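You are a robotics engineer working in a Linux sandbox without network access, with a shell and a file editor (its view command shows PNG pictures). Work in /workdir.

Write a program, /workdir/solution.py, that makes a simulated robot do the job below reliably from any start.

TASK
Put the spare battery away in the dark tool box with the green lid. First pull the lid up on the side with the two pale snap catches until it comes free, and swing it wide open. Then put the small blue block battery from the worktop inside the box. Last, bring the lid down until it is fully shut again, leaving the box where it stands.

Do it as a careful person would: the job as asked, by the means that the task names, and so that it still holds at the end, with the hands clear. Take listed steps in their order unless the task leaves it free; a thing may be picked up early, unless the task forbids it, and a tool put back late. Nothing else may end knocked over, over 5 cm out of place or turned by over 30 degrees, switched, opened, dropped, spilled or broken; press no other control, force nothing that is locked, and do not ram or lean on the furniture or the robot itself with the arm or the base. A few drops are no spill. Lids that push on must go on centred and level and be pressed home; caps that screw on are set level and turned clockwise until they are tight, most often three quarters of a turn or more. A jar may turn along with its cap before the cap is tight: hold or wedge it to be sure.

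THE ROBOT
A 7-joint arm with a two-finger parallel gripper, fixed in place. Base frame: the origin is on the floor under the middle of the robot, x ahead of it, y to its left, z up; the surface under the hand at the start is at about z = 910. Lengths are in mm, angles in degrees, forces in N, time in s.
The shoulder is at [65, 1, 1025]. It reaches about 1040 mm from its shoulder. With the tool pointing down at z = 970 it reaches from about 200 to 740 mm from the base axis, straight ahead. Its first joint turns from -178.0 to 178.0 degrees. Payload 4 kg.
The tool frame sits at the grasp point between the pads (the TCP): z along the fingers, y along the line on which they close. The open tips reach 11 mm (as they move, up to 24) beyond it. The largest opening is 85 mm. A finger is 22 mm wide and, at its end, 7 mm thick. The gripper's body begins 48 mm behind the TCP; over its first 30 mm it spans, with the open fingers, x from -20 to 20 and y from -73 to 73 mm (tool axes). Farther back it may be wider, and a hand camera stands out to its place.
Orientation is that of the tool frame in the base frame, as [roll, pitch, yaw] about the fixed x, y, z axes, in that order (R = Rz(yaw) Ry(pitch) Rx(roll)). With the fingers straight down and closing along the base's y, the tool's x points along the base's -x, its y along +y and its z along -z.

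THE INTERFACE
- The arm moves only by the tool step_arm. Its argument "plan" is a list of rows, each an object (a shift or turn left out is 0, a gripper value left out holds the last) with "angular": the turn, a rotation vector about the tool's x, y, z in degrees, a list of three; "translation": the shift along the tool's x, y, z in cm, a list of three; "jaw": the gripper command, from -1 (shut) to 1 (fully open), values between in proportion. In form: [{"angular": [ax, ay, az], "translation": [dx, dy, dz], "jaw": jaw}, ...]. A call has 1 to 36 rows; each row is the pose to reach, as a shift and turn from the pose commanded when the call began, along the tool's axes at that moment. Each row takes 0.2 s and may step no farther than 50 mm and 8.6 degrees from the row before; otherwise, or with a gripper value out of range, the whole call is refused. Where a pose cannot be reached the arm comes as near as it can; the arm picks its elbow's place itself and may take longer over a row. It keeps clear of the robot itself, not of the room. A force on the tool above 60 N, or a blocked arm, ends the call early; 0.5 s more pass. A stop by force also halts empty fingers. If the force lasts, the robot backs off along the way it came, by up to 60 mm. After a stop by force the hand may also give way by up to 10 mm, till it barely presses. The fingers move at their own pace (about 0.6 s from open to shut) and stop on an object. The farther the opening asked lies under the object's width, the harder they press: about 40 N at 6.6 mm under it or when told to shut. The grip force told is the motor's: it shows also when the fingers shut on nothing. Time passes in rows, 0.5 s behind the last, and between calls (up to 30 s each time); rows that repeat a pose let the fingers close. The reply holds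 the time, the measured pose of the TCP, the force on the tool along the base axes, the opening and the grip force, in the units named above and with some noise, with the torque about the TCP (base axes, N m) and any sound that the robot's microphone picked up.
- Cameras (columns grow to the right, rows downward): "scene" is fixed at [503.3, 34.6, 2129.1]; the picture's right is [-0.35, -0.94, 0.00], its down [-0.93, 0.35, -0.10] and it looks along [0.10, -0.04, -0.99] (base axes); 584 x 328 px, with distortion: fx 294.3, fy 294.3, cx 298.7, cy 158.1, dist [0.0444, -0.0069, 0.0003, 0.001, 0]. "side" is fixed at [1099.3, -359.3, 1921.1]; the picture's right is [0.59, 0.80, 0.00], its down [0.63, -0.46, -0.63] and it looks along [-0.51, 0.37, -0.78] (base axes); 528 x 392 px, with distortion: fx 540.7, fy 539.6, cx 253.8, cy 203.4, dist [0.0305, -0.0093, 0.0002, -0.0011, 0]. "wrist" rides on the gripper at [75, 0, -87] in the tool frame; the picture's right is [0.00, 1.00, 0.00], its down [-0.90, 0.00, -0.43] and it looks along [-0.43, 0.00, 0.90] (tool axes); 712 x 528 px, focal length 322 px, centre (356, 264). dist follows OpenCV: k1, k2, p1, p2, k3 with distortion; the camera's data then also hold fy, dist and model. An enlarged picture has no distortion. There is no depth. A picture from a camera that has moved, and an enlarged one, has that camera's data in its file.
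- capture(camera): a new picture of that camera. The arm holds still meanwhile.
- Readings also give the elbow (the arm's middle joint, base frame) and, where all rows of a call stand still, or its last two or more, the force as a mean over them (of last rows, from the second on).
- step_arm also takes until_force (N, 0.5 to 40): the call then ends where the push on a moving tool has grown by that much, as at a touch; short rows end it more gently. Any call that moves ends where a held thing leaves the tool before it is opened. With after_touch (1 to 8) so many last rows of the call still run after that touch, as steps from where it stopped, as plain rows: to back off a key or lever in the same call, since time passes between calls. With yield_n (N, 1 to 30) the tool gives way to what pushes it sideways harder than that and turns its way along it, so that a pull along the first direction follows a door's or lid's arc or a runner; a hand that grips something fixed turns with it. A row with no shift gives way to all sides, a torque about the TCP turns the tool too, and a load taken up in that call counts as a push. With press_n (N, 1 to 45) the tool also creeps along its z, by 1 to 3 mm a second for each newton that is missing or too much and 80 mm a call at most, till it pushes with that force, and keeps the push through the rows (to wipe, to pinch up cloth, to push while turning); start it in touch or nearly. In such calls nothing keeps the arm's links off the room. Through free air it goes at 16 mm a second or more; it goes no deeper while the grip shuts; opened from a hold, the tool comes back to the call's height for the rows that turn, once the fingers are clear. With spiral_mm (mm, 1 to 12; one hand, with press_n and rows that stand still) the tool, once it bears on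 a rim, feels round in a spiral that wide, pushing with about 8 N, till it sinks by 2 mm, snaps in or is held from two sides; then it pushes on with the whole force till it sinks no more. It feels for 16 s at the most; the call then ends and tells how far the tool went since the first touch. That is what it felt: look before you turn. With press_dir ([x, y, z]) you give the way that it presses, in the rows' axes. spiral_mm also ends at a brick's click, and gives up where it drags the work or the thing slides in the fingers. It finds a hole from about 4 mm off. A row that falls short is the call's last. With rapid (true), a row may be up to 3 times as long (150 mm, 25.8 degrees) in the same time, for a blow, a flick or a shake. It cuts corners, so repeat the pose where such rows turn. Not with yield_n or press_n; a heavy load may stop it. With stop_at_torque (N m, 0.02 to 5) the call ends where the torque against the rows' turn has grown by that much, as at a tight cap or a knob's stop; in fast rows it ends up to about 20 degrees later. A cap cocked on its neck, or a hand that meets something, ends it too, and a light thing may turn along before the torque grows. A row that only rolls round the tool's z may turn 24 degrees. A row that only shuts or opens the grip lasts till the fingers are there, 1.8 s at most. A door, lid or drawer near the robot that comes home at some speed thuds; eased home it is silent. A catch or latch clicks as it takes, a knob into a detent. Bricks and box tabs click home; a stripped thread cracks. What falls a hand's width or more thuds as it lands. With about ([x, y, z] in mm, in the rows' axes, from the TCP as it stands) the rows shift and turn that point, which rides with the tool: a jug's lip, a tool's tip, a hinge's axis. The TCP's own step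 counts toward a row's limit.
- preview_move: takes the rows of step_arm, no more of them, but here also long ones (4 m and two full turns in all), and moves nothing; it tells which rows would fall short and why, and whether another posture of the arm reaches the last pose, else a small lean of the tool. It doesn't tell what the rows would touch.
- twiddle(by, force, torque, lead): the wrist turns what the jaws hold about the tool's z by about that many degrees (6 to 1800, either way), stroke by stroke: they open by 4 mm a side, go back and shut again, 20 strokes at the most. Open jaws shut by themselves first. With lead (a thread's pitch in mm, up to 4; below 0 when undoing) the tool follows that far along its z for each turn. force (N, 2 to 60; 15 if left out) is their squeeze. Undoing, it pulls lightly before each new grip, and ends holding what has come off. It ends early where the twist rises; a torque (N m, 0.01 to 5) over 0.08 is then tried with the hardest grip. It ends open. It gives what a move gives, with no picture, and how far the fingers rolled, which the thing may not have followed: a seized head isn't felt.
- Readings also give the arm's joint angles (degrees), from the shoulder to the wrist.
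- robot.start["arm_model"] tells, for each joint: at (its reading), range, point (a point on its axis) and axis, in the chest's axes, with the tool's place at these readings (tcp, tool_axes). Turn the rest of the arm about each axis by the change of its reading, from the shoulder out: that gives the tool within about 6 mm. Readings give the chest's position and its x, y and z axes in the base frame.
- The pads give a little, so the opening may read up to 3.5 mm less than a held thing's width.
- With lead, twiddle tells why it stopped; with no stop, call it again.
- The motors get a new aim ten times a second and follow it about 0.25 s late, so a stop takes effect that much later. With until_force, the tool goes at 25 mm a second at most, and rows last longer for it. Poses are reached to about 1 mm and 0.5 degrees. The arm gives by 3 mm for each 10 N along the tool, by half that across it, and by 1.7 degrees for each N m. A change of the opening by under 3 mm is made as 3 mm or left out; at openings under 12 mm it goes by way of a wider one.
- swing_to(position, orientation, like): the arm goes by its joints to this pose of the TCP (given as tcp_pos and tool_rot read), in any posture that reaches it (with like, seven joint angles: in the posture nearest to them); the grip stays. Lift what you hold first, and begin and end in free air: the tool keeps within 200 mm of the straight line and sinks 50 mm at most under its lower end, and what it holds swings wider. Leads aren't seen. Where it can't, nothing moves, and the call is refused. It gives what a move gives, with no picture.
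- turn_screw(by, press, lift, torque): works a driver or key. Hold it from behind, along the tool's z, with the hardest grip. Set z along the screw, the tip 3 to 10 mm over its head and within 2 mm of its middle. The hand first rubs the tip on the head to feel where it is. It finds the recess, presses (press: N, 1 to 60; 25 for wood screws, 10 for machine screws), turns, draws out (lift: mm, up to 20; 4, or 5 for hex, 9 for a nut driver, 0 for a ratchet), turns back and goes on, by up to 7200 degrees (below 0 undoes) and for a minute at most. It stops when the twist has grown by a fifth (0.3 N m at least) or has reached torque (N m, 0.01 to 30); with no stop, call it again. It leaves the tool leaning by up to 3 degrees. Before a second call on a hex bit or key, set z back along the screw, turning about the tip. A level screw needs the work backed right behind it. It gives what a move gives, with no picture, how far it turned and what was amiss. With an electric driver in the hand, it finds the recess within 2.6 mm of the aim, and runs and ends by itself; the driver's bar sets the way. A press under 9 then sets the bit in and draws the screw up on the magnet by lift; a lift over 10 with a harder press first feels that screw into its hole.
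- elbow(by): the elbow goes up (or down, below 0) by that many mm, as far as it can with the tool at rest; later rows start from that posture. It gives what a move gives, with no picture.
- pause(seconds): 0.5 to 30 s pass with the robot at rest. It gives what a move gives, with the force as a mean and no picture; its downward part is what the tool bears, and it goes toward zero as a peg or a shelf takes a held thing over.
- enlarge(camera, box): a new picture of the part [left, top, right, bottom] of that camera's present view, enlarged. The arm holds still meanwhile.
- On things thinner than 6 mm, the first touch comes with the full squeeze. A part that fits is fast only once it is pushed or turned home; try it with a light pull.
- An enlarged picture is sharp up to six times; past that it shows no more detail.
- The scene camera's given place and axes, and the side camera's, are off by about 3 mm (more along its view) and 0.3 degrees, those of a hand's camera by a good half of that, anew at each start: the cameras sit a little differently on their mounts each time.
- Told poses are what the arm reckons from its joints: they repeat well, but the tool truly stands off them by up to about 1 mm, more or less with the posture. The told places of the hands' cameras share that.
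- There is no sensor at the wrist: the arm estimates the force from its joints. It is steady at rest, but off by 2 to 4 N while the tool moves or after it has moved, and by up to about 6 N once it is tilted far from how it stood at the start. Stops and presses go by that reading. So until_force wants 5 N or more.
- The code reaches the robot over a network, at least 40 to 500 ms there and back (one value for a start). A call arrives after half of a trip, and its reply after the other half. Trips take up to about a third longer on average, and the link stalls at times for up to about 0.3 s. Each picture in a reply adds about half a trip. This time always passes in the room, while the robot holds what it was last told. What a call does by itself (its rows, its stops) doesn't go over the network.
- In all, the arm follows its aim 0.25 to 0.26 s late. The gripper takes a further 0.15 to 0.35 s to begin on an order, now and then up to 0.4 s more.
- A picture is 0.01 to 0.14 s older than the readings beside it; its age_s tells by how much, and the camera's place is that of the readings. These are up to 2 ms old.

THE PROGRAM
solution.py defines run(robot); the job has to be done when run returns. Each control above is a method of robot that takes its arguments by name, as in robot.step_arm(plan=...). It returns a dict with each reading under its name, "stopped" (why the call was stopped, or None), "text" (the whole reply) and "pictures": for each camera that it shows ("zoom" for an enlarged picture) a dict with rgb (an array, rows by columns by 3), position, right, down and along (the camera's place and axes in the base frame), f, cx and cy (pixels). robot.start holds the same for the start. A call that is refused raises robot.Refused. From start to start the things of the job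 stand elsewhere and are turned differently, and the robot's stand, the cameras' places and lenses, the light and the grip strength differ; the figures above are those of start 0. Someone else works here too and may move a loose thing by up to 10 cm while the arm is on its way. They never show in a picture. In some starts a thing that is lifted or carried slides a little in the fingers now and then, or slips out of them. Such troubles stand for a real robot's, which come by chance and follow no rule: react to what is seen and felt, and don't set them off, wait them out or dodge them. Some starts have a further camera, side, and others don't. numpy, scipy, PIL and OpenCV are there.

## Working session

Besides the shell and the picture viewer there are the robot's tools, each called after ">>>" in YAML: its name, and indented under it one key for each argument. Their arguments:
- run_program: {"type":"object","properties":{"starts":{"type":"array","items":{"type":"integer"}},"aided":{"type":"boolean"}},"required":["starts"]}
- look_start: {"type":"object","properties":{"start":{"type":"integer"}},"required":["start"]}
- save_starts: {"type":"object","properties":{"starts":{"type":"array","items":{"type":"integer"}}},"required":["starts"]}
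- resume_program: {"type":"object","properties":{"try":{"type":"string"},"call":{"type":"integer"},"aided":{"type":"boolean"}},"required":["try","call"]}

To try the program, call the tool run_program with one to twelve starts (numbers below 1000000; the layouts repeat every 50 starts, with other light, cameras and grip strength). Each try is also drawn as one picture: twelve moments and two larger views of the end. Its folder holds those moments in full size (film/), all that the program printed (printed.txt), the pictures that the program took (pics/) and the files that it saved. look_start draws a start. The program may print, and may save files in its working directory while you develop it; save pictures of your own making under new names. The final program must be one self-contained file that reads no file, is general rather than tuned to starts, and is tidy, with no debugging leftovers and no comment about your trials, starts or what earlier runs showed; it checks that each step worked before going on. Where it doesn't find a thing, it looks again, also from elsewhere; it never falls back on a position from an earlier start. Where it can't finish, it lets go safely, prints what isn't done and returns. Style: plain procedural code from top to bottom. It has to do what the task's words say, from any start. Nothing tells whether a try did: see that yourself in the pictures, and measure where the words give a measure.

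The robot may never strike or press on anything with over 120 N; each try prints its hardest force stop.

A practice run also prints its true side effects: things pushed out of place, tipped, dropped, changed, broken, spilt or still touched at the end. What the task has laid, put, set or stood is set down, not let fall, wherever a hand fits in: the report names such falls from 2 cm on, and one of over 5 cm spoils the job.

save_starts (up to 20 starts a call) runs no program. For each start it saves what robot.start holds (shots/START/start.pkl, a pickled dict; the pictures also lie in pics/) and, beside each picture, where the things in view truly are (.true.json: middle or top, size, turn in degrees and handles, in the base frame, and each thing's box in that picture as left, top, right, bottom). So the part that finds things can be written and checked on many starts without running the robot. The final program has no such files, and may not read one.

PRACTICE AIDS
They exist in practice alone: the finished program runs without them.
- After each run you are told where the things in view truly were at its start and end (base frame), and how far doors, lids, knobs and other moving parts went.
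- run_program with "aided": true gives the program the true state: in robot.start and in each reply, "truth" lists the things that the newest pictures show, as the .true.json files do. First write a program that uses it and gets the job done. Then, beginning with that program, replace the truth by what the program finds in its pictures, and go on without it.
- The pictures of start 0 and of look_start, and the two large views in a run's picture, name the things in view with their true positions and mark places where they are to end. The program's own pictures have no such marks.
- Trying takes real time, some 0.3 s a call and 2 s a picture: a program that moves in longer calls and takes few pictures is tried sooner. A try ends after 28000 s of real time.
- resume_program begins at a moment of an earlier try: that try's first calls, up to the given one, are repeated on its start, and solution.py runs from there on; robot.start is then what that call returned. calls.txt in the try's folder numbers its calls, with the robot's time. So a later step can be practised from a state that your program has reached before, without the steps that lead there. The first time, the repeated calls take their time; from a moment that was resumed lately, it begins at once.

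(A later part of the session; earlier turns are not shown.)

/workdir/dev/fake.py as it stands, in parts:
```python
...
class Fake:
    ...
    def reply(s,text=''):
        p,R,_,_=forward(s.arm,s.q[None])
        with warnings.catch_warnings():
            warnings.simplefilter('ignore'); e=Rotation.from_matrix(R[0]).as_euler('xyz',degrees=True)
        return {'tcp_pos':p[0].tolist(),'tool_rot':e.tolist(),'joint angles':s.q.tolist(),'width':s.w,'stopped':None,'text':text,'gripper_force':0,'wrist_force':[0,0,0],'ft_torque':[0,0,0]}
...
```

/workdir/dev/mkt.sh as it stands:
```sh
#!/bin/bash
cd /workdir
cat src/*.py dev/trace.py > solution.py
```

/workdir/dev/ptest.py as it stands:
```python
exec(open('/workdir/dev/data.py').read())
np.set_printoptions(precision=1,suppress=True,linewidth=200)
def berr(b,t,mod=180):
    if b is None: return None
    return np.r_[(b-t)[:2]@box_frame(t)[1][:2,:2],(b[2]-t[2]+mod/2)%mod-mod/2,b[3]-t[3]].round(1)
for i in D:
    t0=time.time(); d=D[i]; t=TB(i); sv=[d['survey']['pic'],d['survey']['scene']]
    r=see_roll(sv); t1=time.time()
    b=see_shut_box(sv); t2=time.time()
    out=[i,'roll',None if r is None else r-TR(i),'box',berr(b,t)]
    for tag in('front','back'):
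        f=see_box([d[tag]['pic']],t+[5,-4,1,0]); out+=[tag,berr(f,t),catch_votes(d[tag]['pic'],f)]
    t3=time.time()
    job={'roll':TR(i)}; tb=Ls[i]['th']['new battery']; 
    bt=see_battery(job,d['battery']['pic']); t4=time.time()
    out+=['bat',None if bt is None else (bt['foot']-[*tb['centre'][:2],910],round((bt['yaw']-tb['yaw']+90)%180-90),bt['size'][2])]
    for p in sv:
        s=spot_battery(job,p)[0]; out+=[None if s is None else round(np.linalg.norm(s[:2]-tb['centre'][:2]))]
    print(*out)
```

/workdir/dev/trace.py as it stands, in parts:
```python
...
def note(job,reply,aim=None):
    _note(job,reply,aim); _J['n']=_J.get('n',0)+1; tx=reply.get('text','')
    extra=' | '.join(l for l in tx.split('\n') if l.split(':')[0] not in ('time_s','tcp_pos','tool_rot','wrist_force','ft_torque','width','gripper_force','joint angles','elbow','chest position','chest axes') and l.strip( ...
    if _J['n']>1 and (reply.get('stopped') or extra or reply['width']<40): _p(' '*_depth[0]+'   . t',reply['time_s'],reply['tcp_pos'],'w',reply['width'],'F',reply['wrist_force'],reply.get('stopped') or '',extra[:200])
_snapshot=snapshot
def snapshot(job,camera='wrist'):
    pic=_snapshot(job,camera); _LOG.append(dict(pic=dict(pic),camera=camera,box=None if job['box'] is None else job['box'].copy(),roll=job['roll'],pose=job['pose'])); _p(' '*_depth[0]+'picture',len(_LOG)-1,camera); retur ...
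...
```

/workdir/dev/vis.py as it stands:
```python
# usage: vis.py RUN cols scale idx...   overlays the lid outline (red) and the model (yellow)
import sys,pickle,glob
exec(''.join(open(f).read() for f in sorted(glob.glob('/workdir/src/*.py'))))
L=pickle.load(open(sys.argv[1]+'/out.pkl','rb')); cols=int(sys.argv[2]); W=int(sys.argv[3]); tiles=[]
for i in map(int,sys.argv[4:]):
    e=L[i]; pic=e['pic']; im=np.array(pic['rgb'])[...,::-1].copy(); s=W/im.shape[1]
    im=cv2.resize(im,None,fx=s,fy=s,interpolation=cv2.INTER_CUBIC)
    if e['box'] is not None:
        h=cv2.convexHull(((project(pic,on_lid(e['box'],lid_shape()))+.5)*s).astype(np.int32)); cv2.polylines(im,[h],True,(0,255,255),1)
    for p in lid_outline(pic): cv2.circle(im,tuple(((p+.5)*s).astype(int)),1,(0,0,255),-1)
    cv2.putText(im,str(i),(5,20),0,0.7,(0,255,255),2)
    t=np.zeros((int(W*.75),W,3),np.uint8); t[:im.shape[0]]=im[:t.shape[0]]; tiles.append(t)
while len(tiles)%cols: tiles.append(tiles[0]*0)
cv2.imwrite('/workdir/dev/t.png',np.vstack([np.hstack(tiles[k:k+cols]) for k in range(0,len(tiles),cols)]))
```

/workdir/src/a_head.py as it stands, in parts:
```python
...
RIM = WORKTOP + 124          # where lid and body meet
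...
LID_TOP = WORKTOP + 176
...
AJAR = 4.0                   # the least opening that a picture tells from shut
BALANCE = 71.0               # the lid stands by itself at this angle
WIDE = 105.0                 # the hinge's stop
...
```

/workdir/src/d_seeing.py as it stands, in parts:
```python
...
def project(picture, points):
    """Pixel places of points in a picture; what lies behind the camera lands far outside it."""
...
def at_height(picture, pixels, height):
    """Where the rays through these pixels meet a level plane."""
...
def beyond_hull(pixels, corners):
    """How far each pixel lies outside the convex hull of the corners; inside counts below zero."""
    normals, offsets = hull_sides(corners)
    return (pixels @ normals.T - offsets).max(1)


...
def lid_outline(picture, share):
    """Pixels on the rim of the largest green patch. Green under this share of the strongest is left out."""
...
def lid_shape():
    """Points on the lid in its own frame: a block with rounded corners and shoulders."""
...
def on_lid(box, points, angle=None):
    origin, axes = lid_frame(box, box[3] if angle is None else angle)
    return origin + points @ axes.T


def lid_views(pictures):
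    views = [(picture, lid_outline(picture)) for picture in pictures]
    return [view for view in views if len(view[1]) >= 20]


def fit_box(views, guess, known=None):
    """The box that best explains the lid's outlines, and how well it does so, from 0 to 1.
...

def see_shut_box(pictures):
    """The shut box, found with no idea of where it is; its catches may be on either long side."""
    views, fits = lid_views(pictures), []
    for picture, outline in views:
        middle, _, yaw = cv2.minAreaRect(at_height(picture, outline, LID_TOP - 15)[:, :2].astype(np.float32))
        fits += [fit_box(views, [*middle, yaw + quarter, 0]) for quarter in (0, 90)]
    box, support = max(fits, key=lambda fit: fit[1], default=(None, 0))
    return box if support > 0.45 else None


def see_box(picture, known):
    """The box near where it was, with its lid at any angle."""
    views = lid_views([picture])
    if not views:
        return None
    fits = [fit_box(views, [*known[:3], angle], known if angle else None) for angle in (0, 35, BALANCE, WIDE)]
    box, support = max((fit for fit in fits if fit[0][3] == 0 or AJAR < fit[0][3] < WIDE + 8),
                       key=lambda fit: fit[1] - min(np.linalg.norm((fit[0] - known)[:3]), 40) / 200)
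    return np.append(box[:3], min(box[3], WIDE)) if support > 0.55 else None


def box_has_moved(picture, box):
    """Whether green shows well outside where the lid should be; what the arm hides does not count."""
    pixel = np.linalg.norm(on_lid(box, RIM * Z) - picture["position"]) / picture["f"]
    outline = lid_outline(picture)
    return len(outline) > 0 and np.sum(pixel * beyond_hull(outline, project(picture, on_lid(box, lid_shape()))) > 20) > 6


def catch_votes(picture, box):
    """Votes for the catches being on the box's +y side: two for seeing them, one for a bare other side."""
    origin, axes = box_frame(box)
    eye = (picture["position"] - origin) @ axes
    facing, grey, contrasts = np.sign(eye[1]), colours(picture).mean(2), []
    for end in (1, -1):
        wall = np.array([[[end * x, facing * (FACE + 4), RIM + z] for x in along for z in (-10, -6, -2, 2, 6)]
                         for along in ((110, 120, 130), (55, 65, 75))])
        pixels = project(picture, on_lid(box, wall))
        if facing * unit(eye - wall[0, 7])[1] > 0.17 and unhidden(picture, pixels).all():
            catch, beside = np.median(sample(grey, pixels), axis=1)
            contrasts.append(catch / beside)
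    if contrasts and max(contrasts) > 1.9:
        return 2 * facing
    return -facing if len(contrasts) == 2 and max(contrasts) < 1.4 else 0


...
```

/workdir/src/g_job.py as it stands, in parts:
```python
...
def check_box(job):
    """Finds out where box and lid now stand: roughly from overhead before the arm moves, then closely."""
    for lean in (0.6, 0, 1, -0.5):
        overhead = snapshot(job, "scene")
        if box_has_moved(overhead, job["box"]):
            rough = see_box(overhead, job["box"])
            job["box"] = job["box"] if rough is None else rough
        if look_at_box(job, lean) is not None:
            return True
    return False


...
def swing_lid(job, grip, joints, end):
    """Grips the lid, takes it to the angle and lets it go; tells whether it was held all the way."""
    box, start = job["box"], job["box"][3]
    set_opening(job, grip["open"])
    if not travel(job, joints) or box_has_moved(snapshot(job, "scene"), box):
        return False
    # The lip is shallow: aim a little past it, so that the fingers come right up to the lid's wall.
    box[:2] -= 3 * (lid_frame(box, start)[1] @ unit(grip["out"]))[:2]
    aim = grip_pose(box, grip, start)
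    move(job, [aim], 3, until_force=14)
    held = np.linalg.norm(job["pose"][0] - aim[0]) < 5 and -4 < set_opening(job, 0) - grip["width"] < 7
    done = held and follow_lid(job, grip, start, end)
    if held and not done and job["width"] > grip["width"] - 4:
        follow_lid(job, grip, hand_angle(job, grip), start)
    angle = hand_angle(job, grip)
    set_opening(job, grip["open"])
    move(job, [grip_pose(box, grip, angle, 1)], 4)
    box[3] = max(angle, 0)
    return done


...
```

```bash
cd /workdir; python3 - <<'EOF'
s=open('src/d_seeing.py').read()
s=s.replace('''def lid_views(pictures):
    views = [(picture, lid_outline(picture)) for picture in pictures]
    return [view for view in views if len(view[1]) >= 20]
''','''def lid_views(pictures, share):
    views = [(picture, lid_outline(picture, share)) for picture in pictures]
    return [view for view in views if len(view[1]) >= 20]
''')
old=s[s.index('def see_shut_box'):s.index('def catch_votes')]
new='''def see_shut_box(pictures):
    """The shut box, found with no idea of where it is; its catches may be on either long side."""
    fits = []
    for views in (lid_views(pictures, 0), lid_views(pictures, MIRRORED)):
        for picture, outline in views:
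            middle, _, yaw = cv2.minAreaRect(at_height(picture, outline, LID_TOP - 15)[:, :2].astype(np.float32))
            fits += [fit_box(views, [*middle, yaw + quarter, 0]) for quarter in (0, 90)]
    box, support = max(fits, key=lambda fit: fit[1], default=(None, 0))
    return box if support > 0.45 else None


def see_box(picture, known):
    """The box near where it was, with its lid at any angle."""
    fits = [fit_box(views, [*known[:3], angle], known if angle else None)
            for views in (lid_views([picture], 0), lid_views([picture], MIRRORED)) if views
            for angle in (0, 35, BALANCE, WIDE)]
    box, support = max((fit for fit in fits if fit[0][3] == 0 or AJAR < fit[0][3] < WIDE + 8), default=(None, 0),
                       key=lambda fit: fit[1] - min(np.linalg.norm((fit[0] - known)[:3]), 40) / 200)
    return np.append(box[:3], min(box[3], WIDE)) if support > 0.65 else None


def moved_box(picture, box):
    """The box anew if green shows well outside where the lid should be; what the arm hides does not count."""
    pixel = np.linalg.norm(on_lid(box, RIM * Z) - picture["position"]) / picture["f"]
    outline = lid_outline(picture, MIRRORED)
    if np.sum(pixel * beyond_hull(outline, project(picture, on_lid(box, lid_shape()))) > 20) <= 6:
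        return None
    seen = see_box(picture, box)
    return seen if seen is not None and np.linalg.norm((seen - box) * (1, 1, 3, 3)) > 15 else None


'''
s=s.replace(old,new)
open('src/d_seeing.py','w').write(s)
s=open('src/a_head.py').read()
s=s.replace('''BALANCE = 71.0 ''','''MIRRORED = 0.42              # the lid's image in glass has less than this share of its green
BALANCE = 71.0 ''')
open('src/a_head.py','w').write(s)
s=open('src/g_job.py').read()
s=s.replace('''        overhead = snapshot(job, "scene")
        if box_has_moved(overhead, job["box"]):
            rough = see_box(overhead, job["box"])
            job["box"] = job["box"] if rough is None else rough
''','''        rough = moved_box(snapshot(job, "scene"), job["box"])
        job["box"] = job["box"] if rough is None else rough
''')
s=s.replace('''box_has_moved(snapshot(job, "scene"), box):''','''moved_box(snapshot(job, "scene"), box) is not None:''')
open('src/g_job.py','w').write(s)
s=open('dev/trace.py').read()
s=s.replace('box_has_moved','moved_box')
open('dev/trace.py','w').write(s)
s=open('dev/vis.py').read()
s=s.replace('lid_outline(pic)','lid_outline(pic,MIRRORED)')
open('dev/vis.py','w').write(s)
s=open('dev/ptest.py').read()
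s=s.replace("see_box([d[tag]['pic']],","see_box(d[tag]['pic'],").replace("catch_votes(d[tag]['pic'],f)","None if f is None else catch_votes(d[tag]['pic'],f)")
open('dev/ptest.py','w').write(s)
EOF
python3 dev/ptest.py; grep -m3 '^ *\. t' runs/019_start0/trace.txt
```

```text
0 roll [-2.  4.] box [ 3.3  2.2 -0.1  0. ] front [ 2.2 -2.   0.   0. ] 2.0 back [ 0.2  3.9 -0.   0. ] 0 bat (array([-1.8, -3.4,  0. ]), 0, np.float64(17.0)) None 3
1 roll [0. 8.] box [-0.1 -0.7  0.3  0. ] front [0.4 1.5 0.1 0. ] 2.0 back [ 1.  -1.1  0.3  0. ] 1.0 bat (array([0.7, 0.8, 0. ]), 0, np.float64(17.0)) None 7
2 roll [-4. 10.] box [-0.3  0.2 -0.1  0. ] front [-0.3 -0.2 -0.2  0. ] 0 back [-1.8  0.9 -0.1  0. ] 1.0 bat (array([-0.9, -2. ,  0. ]), -1, np.float64(17.0)) 1 2
3 roll [6. 8.] box [-1.2  2.8 -0.   0. ] front [ 0.9  1.4 -0.1  0. ] 0 back [2.4 1.  0.  0. ] 0 bat (array([2.1, 1. , 0. ]), 0, np.float64(17.0)) None 10
4 roll [-8.  6.] box [-1.   1.7 -0.3  0. ] front [-1.  -0.9 -0.2  0. ] 2.0 back [-1.6 -2.6 -0.1  0. ] 0 bat (array([ 2.5, -1.4,  0. ]), 0, np.float64(17.0)) 2 0
5 roll [8. 2.] box [0.3 1.6 0.  0. ] front None None back [ 1.6 -1.6  0.   0. ] 0 bat (array([0.1, 0. , 0. ]), -1, np.float64(17.0)) 2 4
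6 roll [-6.  8.] box [-3.2 -3.9 -0.2  0. ] front [ 0.4 -2.6 -0.1  0. ] 2.0 back [ 0.5 -3.6 -0.4  0. ] 1.0 bat (array([-1.4, -3. ,  0. ]), 0, np.float64(17.0)) 5 7
7 roll [-12.  -2.] box [-5.   0.9  0.6  0. ] front [-2.2 -2.7 -0.7  0. ] 2.0 back [-2.1 -1.9 -0.5  0. ] 0 bat (array([-2.5, -0.9,  0. ]), 0, np.float64(17.0)) 2 8
8 roll [4. 0.] box [ 0.1 -1.8  0.1  0. ] front [-0.9 -1.8 -0.2  0. ] 2.0 back [ 1.5 -1.3  0.1  0. ] 1.0 bat (array([-1. ,  2.8,  0. ]), 0, np.float64(17.0)) 4 7
9 roll [-8.  6.] box [ 1.7 -0.1 -0.   0. ] front [ 1.5  1.8 -0.1  0. ] 2.0 back [ 0.7  0.2 -0.   0. ] 2.0 bat (array([-1. ,  1.7,  0. ]), 0, np.float64(17.0)) 2 None
10 roll [-10.   0.] box [-2.5  2.6  0.3  0. ] front [-1.8  3.8  0.4  0. ] 2.0 back [-2.5  1.8  0.3  0. ] 0 bat (array([-0.5, -2.6,  0. ]), 0, np.float64(17.0)) None None
11 roll [2. 6.] box [ 0.4  0.4 -0.1  0. ] front [-0.1  1.   0.2  0. ] 2.0 back [-1.5  2.   0.   0. ] 1.0 bat (array([-0.7,  1.7,  0. ]), 0, np.float64(17.0)) 3 3
12 roll [-6.  4.] box [ 1.9  3.2 -0.1  0. ] front [ 1.6 -0.4  0.1  0. ] 0 back [-2.5  3.  -0.1  0. ] 1.0 bat (array([-1.5, -0.6,  0. ]), -1, np.float64(17.0)) 4 1
13 roll [-2. 10.] box [-1.   3.2 -0.   0. ] front [-1.9 -3.1 -0.1  0. ] 2.0 back [2.4 2.8 0.1 0. ] 0 bat (array([-2.5,  2.8,  0. ]), 0, np.float64(17.0)) 4 7
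14 roll [ 0. -8.] box [-0.4 -1.1  0.2  0. ] front [-0.8 -0.6  0.   0. ] 0 back [-0.5  0.5 -0.   0. ] 1.0 bat (array([1.4, 0.8, 0. ]), 0, np.float64(17.0)) None None
15 roll [-6.  6.] box [-3.3 -1.2 -0.2  0. ] front [-3.5  0.1  0.1  0. ] 0 back [-1.1 -1.9 -0.1  0. ] 1.0 bat (array([3.1, 1.2, 0. ]), 0, np.float64(17.0)) 5 10
16 roll [-2. 12.] box [0.5 2.9 0.3 0. ] front [1.3 1.4 0.3 0. ] 0 back [1.6 2.7 0.4 0. ] 1.0 bat (array([1.7, 2.7, 0. ]), 0, np.float64(17.0)) None None
17 roll [0. 0.] box [ 0.3 -2.9  0.1  0. ] front [ 3.1 -3.4  0.1  0. ] 2.0 back [ 3.4 -5.2  0.1  0. ] 2.0 bat (array([ 1.1, -0.5,  0. ]), 1, np.float64(17.0)) 8 6
18 roll [0. 0.] box [3.1 3.3 0.1 0. ] front [1.9 3.1 0.  0. ] 1.0 back [0.5 0.8 0.1 0. ] 1.0 bat (array([-0.2, -1.1,  0. ]), 0, np.float64(17.0)) 4 8
19 roll [-2.  4.] box [2.2 0.9 0.3 0. ] front None None back [-3.2  4.2 -0.   0. ] 1.0 bat (array([0.8, 3.2, 0. ]), -1, np.float64(17.0)) None None
20 roll [-2.  4.] box [-1.9 -2.4 -0.2  0. ] front [-2.7 -2.2 -0.   0. ] 1.0 back [ 4.1 -4.1 -0.1  0. ] 1.0 bat (array([-1.3,  2.4,  0. ]), 0, np.float64(17.0)) 5 2
21 roll [-6.  0.] box [0.8 1.1 0.1 0. ] front [-2.2  4.7  0.1  0. ] 2.0 back [-0.4 -4.1  0.2  0. ] 1.0 bat (array([2. , 3.2, 0. ]), 1, np.float64(17.0)) None 2
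22 roll [2. 2.] box [-3.4 -2.6 -0.1  0. ] front [-2.1 -0.9 -0.2  0. ] 1.0 back [-0.9 -2.7 -0.2  0. ] 1.0 bat (array([2.2, 3.1, 0. ]), -1, np.float64(17.0)) 7 4
23 roll [-10.   4.] box [-2.6  0.5  0.1  0. ] front [ 0.5 -3.8  0.2  0. ] 2.0 back [-2.2  0.5  0.2  0. ] 1.0 bat (array([-0.6, -2.8,  0. ]), 0, np.float64(17.0)) 5 4
24 roll [-2.  4.] box [ 3.1 -3.9  0.1  0. ] front [ 0.  -2.1 -0.   0. ] 2.0 back [ 3.5 -1.3 -0.1  0. ] 1.0 bat (array([-0.7,  2.9,  0. ]), 0, np.float64(17.0)) 5 4
25 roll [ 0. 10.] box [ 2.2 -1.3 -0.1  0. ] front [-0.2 -1.2 -0.   0. ] 2.0 back [-0.3  1.3 -0.2  0. ] 1.0 bat (array([0.7, 0.2, 0. ]), 0, np.float64(17.0)) 2 7
26 roll [-8.  6.] box [-0.  -0.9  0.   0. ] front [-0.2  1.3  0.1  0. ] 2.0 back [-2.4 -1.2  0.1  0. ] 1.0 bat (array([-0.6,  1. ,  0. ]), 1, np.float64(17.0)) None 6
27 roll [-2. 10.] box [ 2.  -1.2 -0.   0. ] front [ 2.8 -3.1 -0.1  0. ] 2.0 back [ 1.4  0.1 -0.1  0. ] 1.0 bat (array([ 2.1, -1.8,  0. ]), 0, np.float64(17.0)) 4 9
28 roll [-10.   8.] box [-1.2  1.4 -0.   0. ] front [-0.9  1.2  0.1  0. ] 0 back [-1.6  2.8 -0.   0. ] 1.0 bat (array([ 0.8, -1. ,  0. ]), 0, np.float64(17.0)) None 5
29 roll [-10.   6.] box [0.3 0.7 0.2 0. ] front [1.3 2.  0.2 0. ] 1.0 back [-0.2 -0.8  0.   0. ] 1.0 bat (array([ 0.9, -1. ,  0. ]), 0, np.float64(17.0)) None 5
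   . t 2.2 [373.3, -20.7, 1299.1] w 85.1 F [-0.3, 0.0, 0.6]  joints allow a turn about the tool's z of: [290.0, -50.0]
     . t 48.4 [546.3, 173.6, 1062.3] w 23.2 F [-2.0, 0.6, 1.1]  mean force: [-1.97, 0.64, 1.18] | joints allow a turn about the tool's z of: [340.0, -50.0]
     . t 55.5 [572.5, 243.8, 1159.6] w 23.2 F [-0.6, 1.0, -1.1]  
```

```bash
cd /workdir; sed -i 's/if support > 0.65 else None/if support > 0.6 else None/' src/d_seeing.py
python3 - <<'EOF'
s=open('/workdir/dev/trace.py').read()
s=s.replace("'chest position','chest axes')","'chest position','chest axes','mean force',\"joints allow a turn about the tool's z of\")")
s=s.replace("(reply.get('stopped') or extra or reply['width']<40)","(reply.get('stopped') or extra or reply['gripper_force']>3)")
open('/workdir/dev/trace.py','w').write(s)
EOF
dev/mkt.sh
```

```text
(no output)
```

>>> run_program:
  starts: [0]
  aided: true

```text
start 0: the program ran to its end; ended at 266 s after 156 calls; force stops 0; side effects: none; picture: runs/020_start0/film.png
truly, at the start (base frame, mm): tool box lid middle [784.0, -91.0, 1077.0], turned to -0.0 degrees (shut 0.0, open 105.0); new battery middle [487.0, 197.0, 918.0], turned 100.0 degrees; tool box middle [784.0, -90.0, 971.0], turned -13.0 degrees; roasting trivet middle [695.0, 200.0, 922.0], turned -90.0 degrees
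truly, at the end (base frame, mm): tool box lid middle [779.0, -90.0, 1077.0], turned to -0.0 degrees (shut 0.0, open 105.0); new battery middle [700.0, -69.0, 922.0], turned 168.0 degrees; tool box middle [780.0, -89.0, 971.0], turned -12.0 degrees
truly, parts that move: tool box lid turns from 0 (shut) to 105 (open) degrees: -0 at the start, -0 to 105 on the way, -0 at the end; front side wall socket switch turns from 0 (shut) to 16 (open) degrees: 16 at the start, 16 to 16 on the way, 16 at the end; back side wall socket switch turns from 0 (shut) to 16 (open) degrees: 16 at the start, 16 to 16 on the way, 16 at the end; microwave door turns from 0 (shut) to 95 (open) degrees: 0 at the start, 0 to 0 on the way, 0 at the end; microwave time dial turns from 0 (shut) to 300 (open) degrees: 0 at the start, 0 to 0 on the way, 0 at the end; microwave stop button slides from 0 (shut) to 2 (open) mm: -0 at the start, -0 to -0 on the way, -0 at the end; pepper mill head turns from 0 (shut) to 360 (open) degrees: -0 at the start, -0 to -0 on the way, -0 at the end
Done: the battery is in the tool box and the lid is shut.
```

```bash
cd /workdir; cut -c1-200 runs/020_start0/trace.txt | grep -v picture
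```

```text
travel True 5 calls [ 426.6  -37.2 1447.6] [ -6. -12.   0.  58.   0.  86.   0.]
see_roll ((<pic> <pic>)) -> [ 676. -454.] [0.2s] 
see_shut_box ((<pic> <pic>)) -> [780.2 -91.3 167.1   0. ] [0.2s] 
 travel True 3 calls [ 593.5   14.8 1343.5] [ 12.  17. -11.  43.  35.  95.  75.]
 see_box (<pic> [780.2 -91.3 167.1   0. ]) -> [783.1 -93.5 167.2   0. ] [0.1s] 
 catch_votes (<pic> [783.1 -93.5 167.2   0. ]) -> 0 [0.0s] 
 travel True 4 calls [ 564.6 -266.5 1294.3] [-53.  32.  -4.  35. -47. 103. 108.]
 see_box (<pic> [783.1 -93.5 167.2   0. ]) -> [782.1 -93.3 167.    0. ] [0.1s] 
 catch_votes (<pic> [782.1 -93.3 167.    0. ]) -> 2.0 [0.0s] 
find_catches  -> True [0.5s] box [782.1 -93.3 167.    0. ] TRUE lid -0.0 box [784.0, -90.0, 971.0] -13.0 bat [[487.0, 197.0, 918.0], 100.0, 0]
 travel True 3 calls [ 546.6  173.2 1061.7] [  7.  34. -21.  58.   8.  93. 134.]
 see_battery ( <pic>) -> {foot=[489.  194.1 910. ] yaw=99.1 size=[45.5 26.  17. ]} [0.1s] 
find_battery  -> ([488.8 194.2 920. ] {foot=[489.  194.1 910. ] yaw=99.1 size=[45.5 26.  17. ]} <pic>) [0.3s] box [782.1 -93.3 167.    0. ] TRUE lid -0.0 box [784.0, -90.0, 971.0] -13.0 bat [[487.0, 1
plan_picking ( {foot=[489.  194.1 910. ] yaw=99.1 size=[45.5 26.  17. ]} <pic> <14>) -> (53.9 {height=17.0 width=26.0 open=44.0 pitch=15 bearing=279.1} [  29.8   29.7  -10.1   74.9   18.1   83.9 -123.
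  plan_swing ( 0.0 103.0) -> (19.0 (-50, 0, -1, -6) [ -39.5   53.6    5.9   84.6 -108.1   80.2   48.9]) [0.3s] 
 plan_lid ( 103.0) -> ((-50, 0, -1, -6) [ -39.5   53.6    5.9   84.6 -108.1   80.2   48.9] 103.0) [0.3s] 
  travel True 13 calls [ 738.6 -231.9 1040. ] [ -39.   54.    6.   85. -108.   80.   49.]
  moved_box (<pic> [782.1 -93.3 167.    0. ]) -> None [0.0s] 
     . t 84.2 [743.3, -212.9, 1040.8] w 8.0 F [1.0, 0.4, 3.0]  
     . t 86.1 [743.5, -211.7, 1059.8] w 8.0 F [0.6, -1.9, -3.1]  
     . t 93.2 [802.8, 52.6, 1267.0] w 8.0 F [-2.1, 1.1, 2.5]  
     . t 95.5 [804.3, 72.0, 1264.6] w 8.0 F [-10.3, -1.2, 4.3]  
  hand_angle ( (-50, 0, -1, -6)) -> 103.0 [0.0s] 
 swing_lid  -> True [5.0s] box [782.8 -90.4 167.  103. ] TRUE lid 105.0 box [780.0, -89.0, 971.0] -12.0 bat [[487.0, 197.0, 918.0], 100.0, 0]
  moved_box (<pic> [782.8 -90.4 167.  103. ]) -> None [0.0s] 
  travel True 5 calls [ 596.1  -48.7 1395.2] [-10.  17.  30.  38. -50.  98. -95.]
  see_box (<pic> [782.8 -90.4 167.  103. ]) -> [779.3 -86.6 167.4 104.8] [0.1s] 
 check_box  -> True [0.3s] box [779.3 -86.6 167.4 104.8] TRUE lid 105.0 box [780.0, -89.0, 971.0] -12.0 bat [[487.0, 197.0, 918.0], 100.0, 0]
open_lid  -> True [5.6s] box [779.3 -86.6 167.4 104.8] TRUE lid 105.0 box [780.0, -89.0, 971.0] -12.0 bat [[487.0, 197.0, 918.0], 100.0, 0]
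 travel True 6 calls [ 469.5  256.2 1062.2] [  42.   26.   10.   71.    3.   86. -105.]
 see_battery ( <pic>) -> {foot=[486.5 197.7 910. ] yaw=99.4 size=[45.5 26.  17. ]} [0.1s] 
find_battery  -> ([486.5 197.3 920. ] {foot=[486.5 197.7 910. ] yaw=99.4 size=[45.5 26.  17. ]} <pic>) [0.6s] box [779.3 -86.6 167.4 104.8] TRUE lid 105.0 box [780.0, -89.0, 971.0] -12.0 bat [[487.0, 
plan_picking ( {foot=[486.5 197.7 910. ] yaw=99.4 size=[45.5 26.  17. ]} <pic> <14>) -> (53.9 {height=17.0 width=26.0 open=44.0 pitch=15 bearing=279.4} [  43.3   29.1   11.7   75.6    8.2   81.9 -114.
plan_picking ( {foot=[486.5 197.7 910. ] yaw=99.4 size=[45.5 26.  17. ]} <pic> <14>) -> (54.2 {height=17.0 width=26.0 open=44.0 pitch=15 bearing=279.4} [  37.    29.     1.2   75.3   12.9   82.7 -118.
 travel True 1 calls [ 482.2  223.4 1015.9] [  37.   29.    1.   75.   13.   83. -119.]
 see_battery ( <pic>) -> {foot=[487.  197.2 910. ] yaw=99.5 size=[45.5 26.  17. ]} [0.1s] 
    . t 142.2 [485.7, 202.3, 939.1] w 0.0 F [-1.3, -0.7, 0.4]  
pick_up  -> False [0.2s] box [779.3 -86.6 167.4 104.8] TRUE lid 105.0 box [780.0, -89.0, 971.0] -12.0 bat [[486.0, 265.0, 918.0], 97.0, 0]
 travel True 1 calls [ 439.1  244.7 1063.6] [ 34.  18.  -6.  82.  10.  78. -90.]
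 see_battery ( <pic>) -> {foot=[484.9 265.9 910. ] yaw=97.7 size=[45.5 26.  17. ]} [0.1s] 
find_battery  -> ([485.5 265.9 920. ] {foot=[484.9 265.9 910. ] yaw=97.7 size=[45.5 26.  17. ]} <pic>) [0.3s] box [779.3 -86.6 167.4 104.8] TRUE lid 105.0 box [780.0, -89.0, 971.0] -12.0 bat [[486.0, 
plan_picking ( {foot=[484.9 265.9 910. ] yaw=97.7 size=[45.5 26.  17. ]} <pic> <14>) -> (54.0 {height=17.0 width=26.0 open=44.0 pitch=15 bearing=277.7} [  40.9   35.5   -2.    64.2   13.4   89.1 -126.
plan_picking ( {foot=[484.9 265.9 910. ] yaw=97.7 size=[45.5 26.  17. ]} <pic> <14>) -> (54.0 {height=17.0 width=26.0 open=44.0 pitch=15 bearing=277.7} [  42.9   35.4    1.8   64.3   11.4   88.8 -124.
 travel True 2 calls [ 481.4  291.8 1015.9] [  43.   35.    2.   64.   11.   89. -125.]
 see_battery ( <pic>) -> {foot=[486.5 265.3 910. ] yaw=96.6 size=[45.5 26.  17. ]} [0.2s] 
    . t 171.1 [485.7, 270.6, 938.4] w 25.9 F [-0.9, -1.5, 1.0]  
    . t 173.0 [483.9, 279.5, 972.4] w 25.9 F [-0.6, -1.0, 0.2]  
    . t 174.5 [482.8, 290.8, 1015.4] w 25.9 F [-0.9, -0.4, -1.5]  
pick_up  -> True [0.3s] box [779.3 -86.6 167.4 104.8] TRUE lid 105.0 box [780.0, -89.0, 971.0] -12.0 bat [[484.0, 285.0, 995.0], 98.0, 0]
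   . t 178.0 [561.2, 305.8, 1139.2] w 25.9 F [-0.1, 0.1, -2.2]  
   . t 180.1 [607.0, 287.0, 1309.2] w 25.9 F [1.2, 0.9, -0.7]  
   . t 182.2 [593.5, 246.0, 1504.5] w 25.9 F [-0.1, 0.1, 0.4]  
   . t 185.1 [659.3, 63.0, 1510.1] w 25.9 F [-0.7, 0.7, -0.1]  
   . t 188.0 [657.3, -146.9, 1520.4] w 25.9 F [-0.7, -0.4, 0.8]  
   . t 189.8 [699.5, -106.0, 1290.1] w 25.9 F [-0.8, 0.4, 0.2]  
   . t 191.6 [654.9, -59.2, 1097.7] w 25.9 F [0.7, -0.2, 3.0]  
travel True 7 calls [ 655.5  -58.9 1097.6] [-1. 29.  7. 60. -2. 76. -6.]
    . t 194.7 [690.2, -66.7, 963.2] w 25.9 F [-0.4, -0.5, -0.6]  
    . t 198.2 [695.5, -67.9, 946.5] w 25.9 F [-2.1, -0.9, 0.2] stopped in row 14: the force on the tool changed by as much as was asked; the commanded pose now lies on the row's line, as far along as 
lower_and_release  -> None [0.0s] box [779.3 -86.6 167.4 104.8] TRUE lid 105.0 box [780.0, -89.0, 971.0] -12.0 bat [[700.0, -69.0, 922.0], 168.0, 0]
 travel True 1 calls [ 639.   -71.5 1078.2] [-4. 34.  6. 55. -3. 85. 17.]
 see_battery ( <pic>) -> {foot=[698.3 -69.8 910. ] yaw=168.1 size=[45.5 26.  17. ]} [0.1s] 
find_battery  -> ([698.9 -70.3 920. ] {foot=[698.3 -69.8 910. ] yaw=168.1 size=[45.5 26.  17. ]} <pic>) [0.3s] box [779.3 -86.6 167.4 104.8] TRUE lid 105.0 box [780.0, -89.0, 971.0] -12.0 bat [[700.0,
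  plan_swing ( 104.8 -0.7) -> (19.0 (-50, 0, -1, -6) [ 20.8  39.5   4.5  28.4  31.1  72.9 -22.5]) [0.4s] 
 plan_lid ( -0.7) -> ((-50, 0, -1, -6) [ 20.8  39.5   4.5  28.4  31.1  72.9 -22.5] -0.7) [0.4s] 
  travel True 4 calls [ 806.7   87.4 1275. ] [ 21.  39.   4.  28.  31.  73. -23.]
  moved_box (<pic> [779.3 -86.6 167.4 104.8]) -> None [0.0s] 
     . t 225.0 [805.3, 81.5, 1258.4] w 9.1 F [-1.1, -1.5, 1.7]  
     . t 226.9 [801.3, 63.5, 1263.1] w 9.1 F [-0.6, 1.7, 2.0]  
     . t 234.0 [740.3, -210.5, 1056.1] w 8.0 F [1.0, -0.4, -1.2]  
     . t 236.3 [740.2, -211.4, 1040.4] w 8.0 F [1.5, -1.3, 5.3]  heard: click
  hand_angle ( (-50, 0, -1, -6)) -> -0.7 [0.0s] 
 swing_lid  -> True [0.1s] box [779.2 -87.4 167.4   0. ] TRUE lid -0.0 box [780.0, -89.0, 971.0] -12.0 bat [[700.0, -69.0, 922.0], 168.0, 0]
  moved_box (<pic> [779.2 -87.4 167.4   0. ]) -> None [0.0s] 
  travel True 6 calls [ 514.8 -303.3 1299.2] [-77.  41. -61.  35. -14.  99.  80.]
  see_box (<pic> [779.2 -87.4 167.4   0. ]) -> [776.3 -93.  167.3   0. ] [0.2s] 
 check_box  -> True [2.0s] box [776.3 -93.  167.3   0. ] TRUE lid -0.0 box [780.0, -89.0, 971.0] -12.0 bat [[700.0, -69.0, 922.0], 168.0, 0]
shut_lid  -> True [2.5s] box [776.3 -93.  167.3   0. ] TRUE lid -0.0 box [780.0, -89.0, 971.0] -12.0 bat [[700.0, -69.0, 922.0], 168.0, 0]
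travel True 6 calls [ 426.6  -37.2 1447.6] [ -6. -12.   0.  58.   0.  86.   0.]
```

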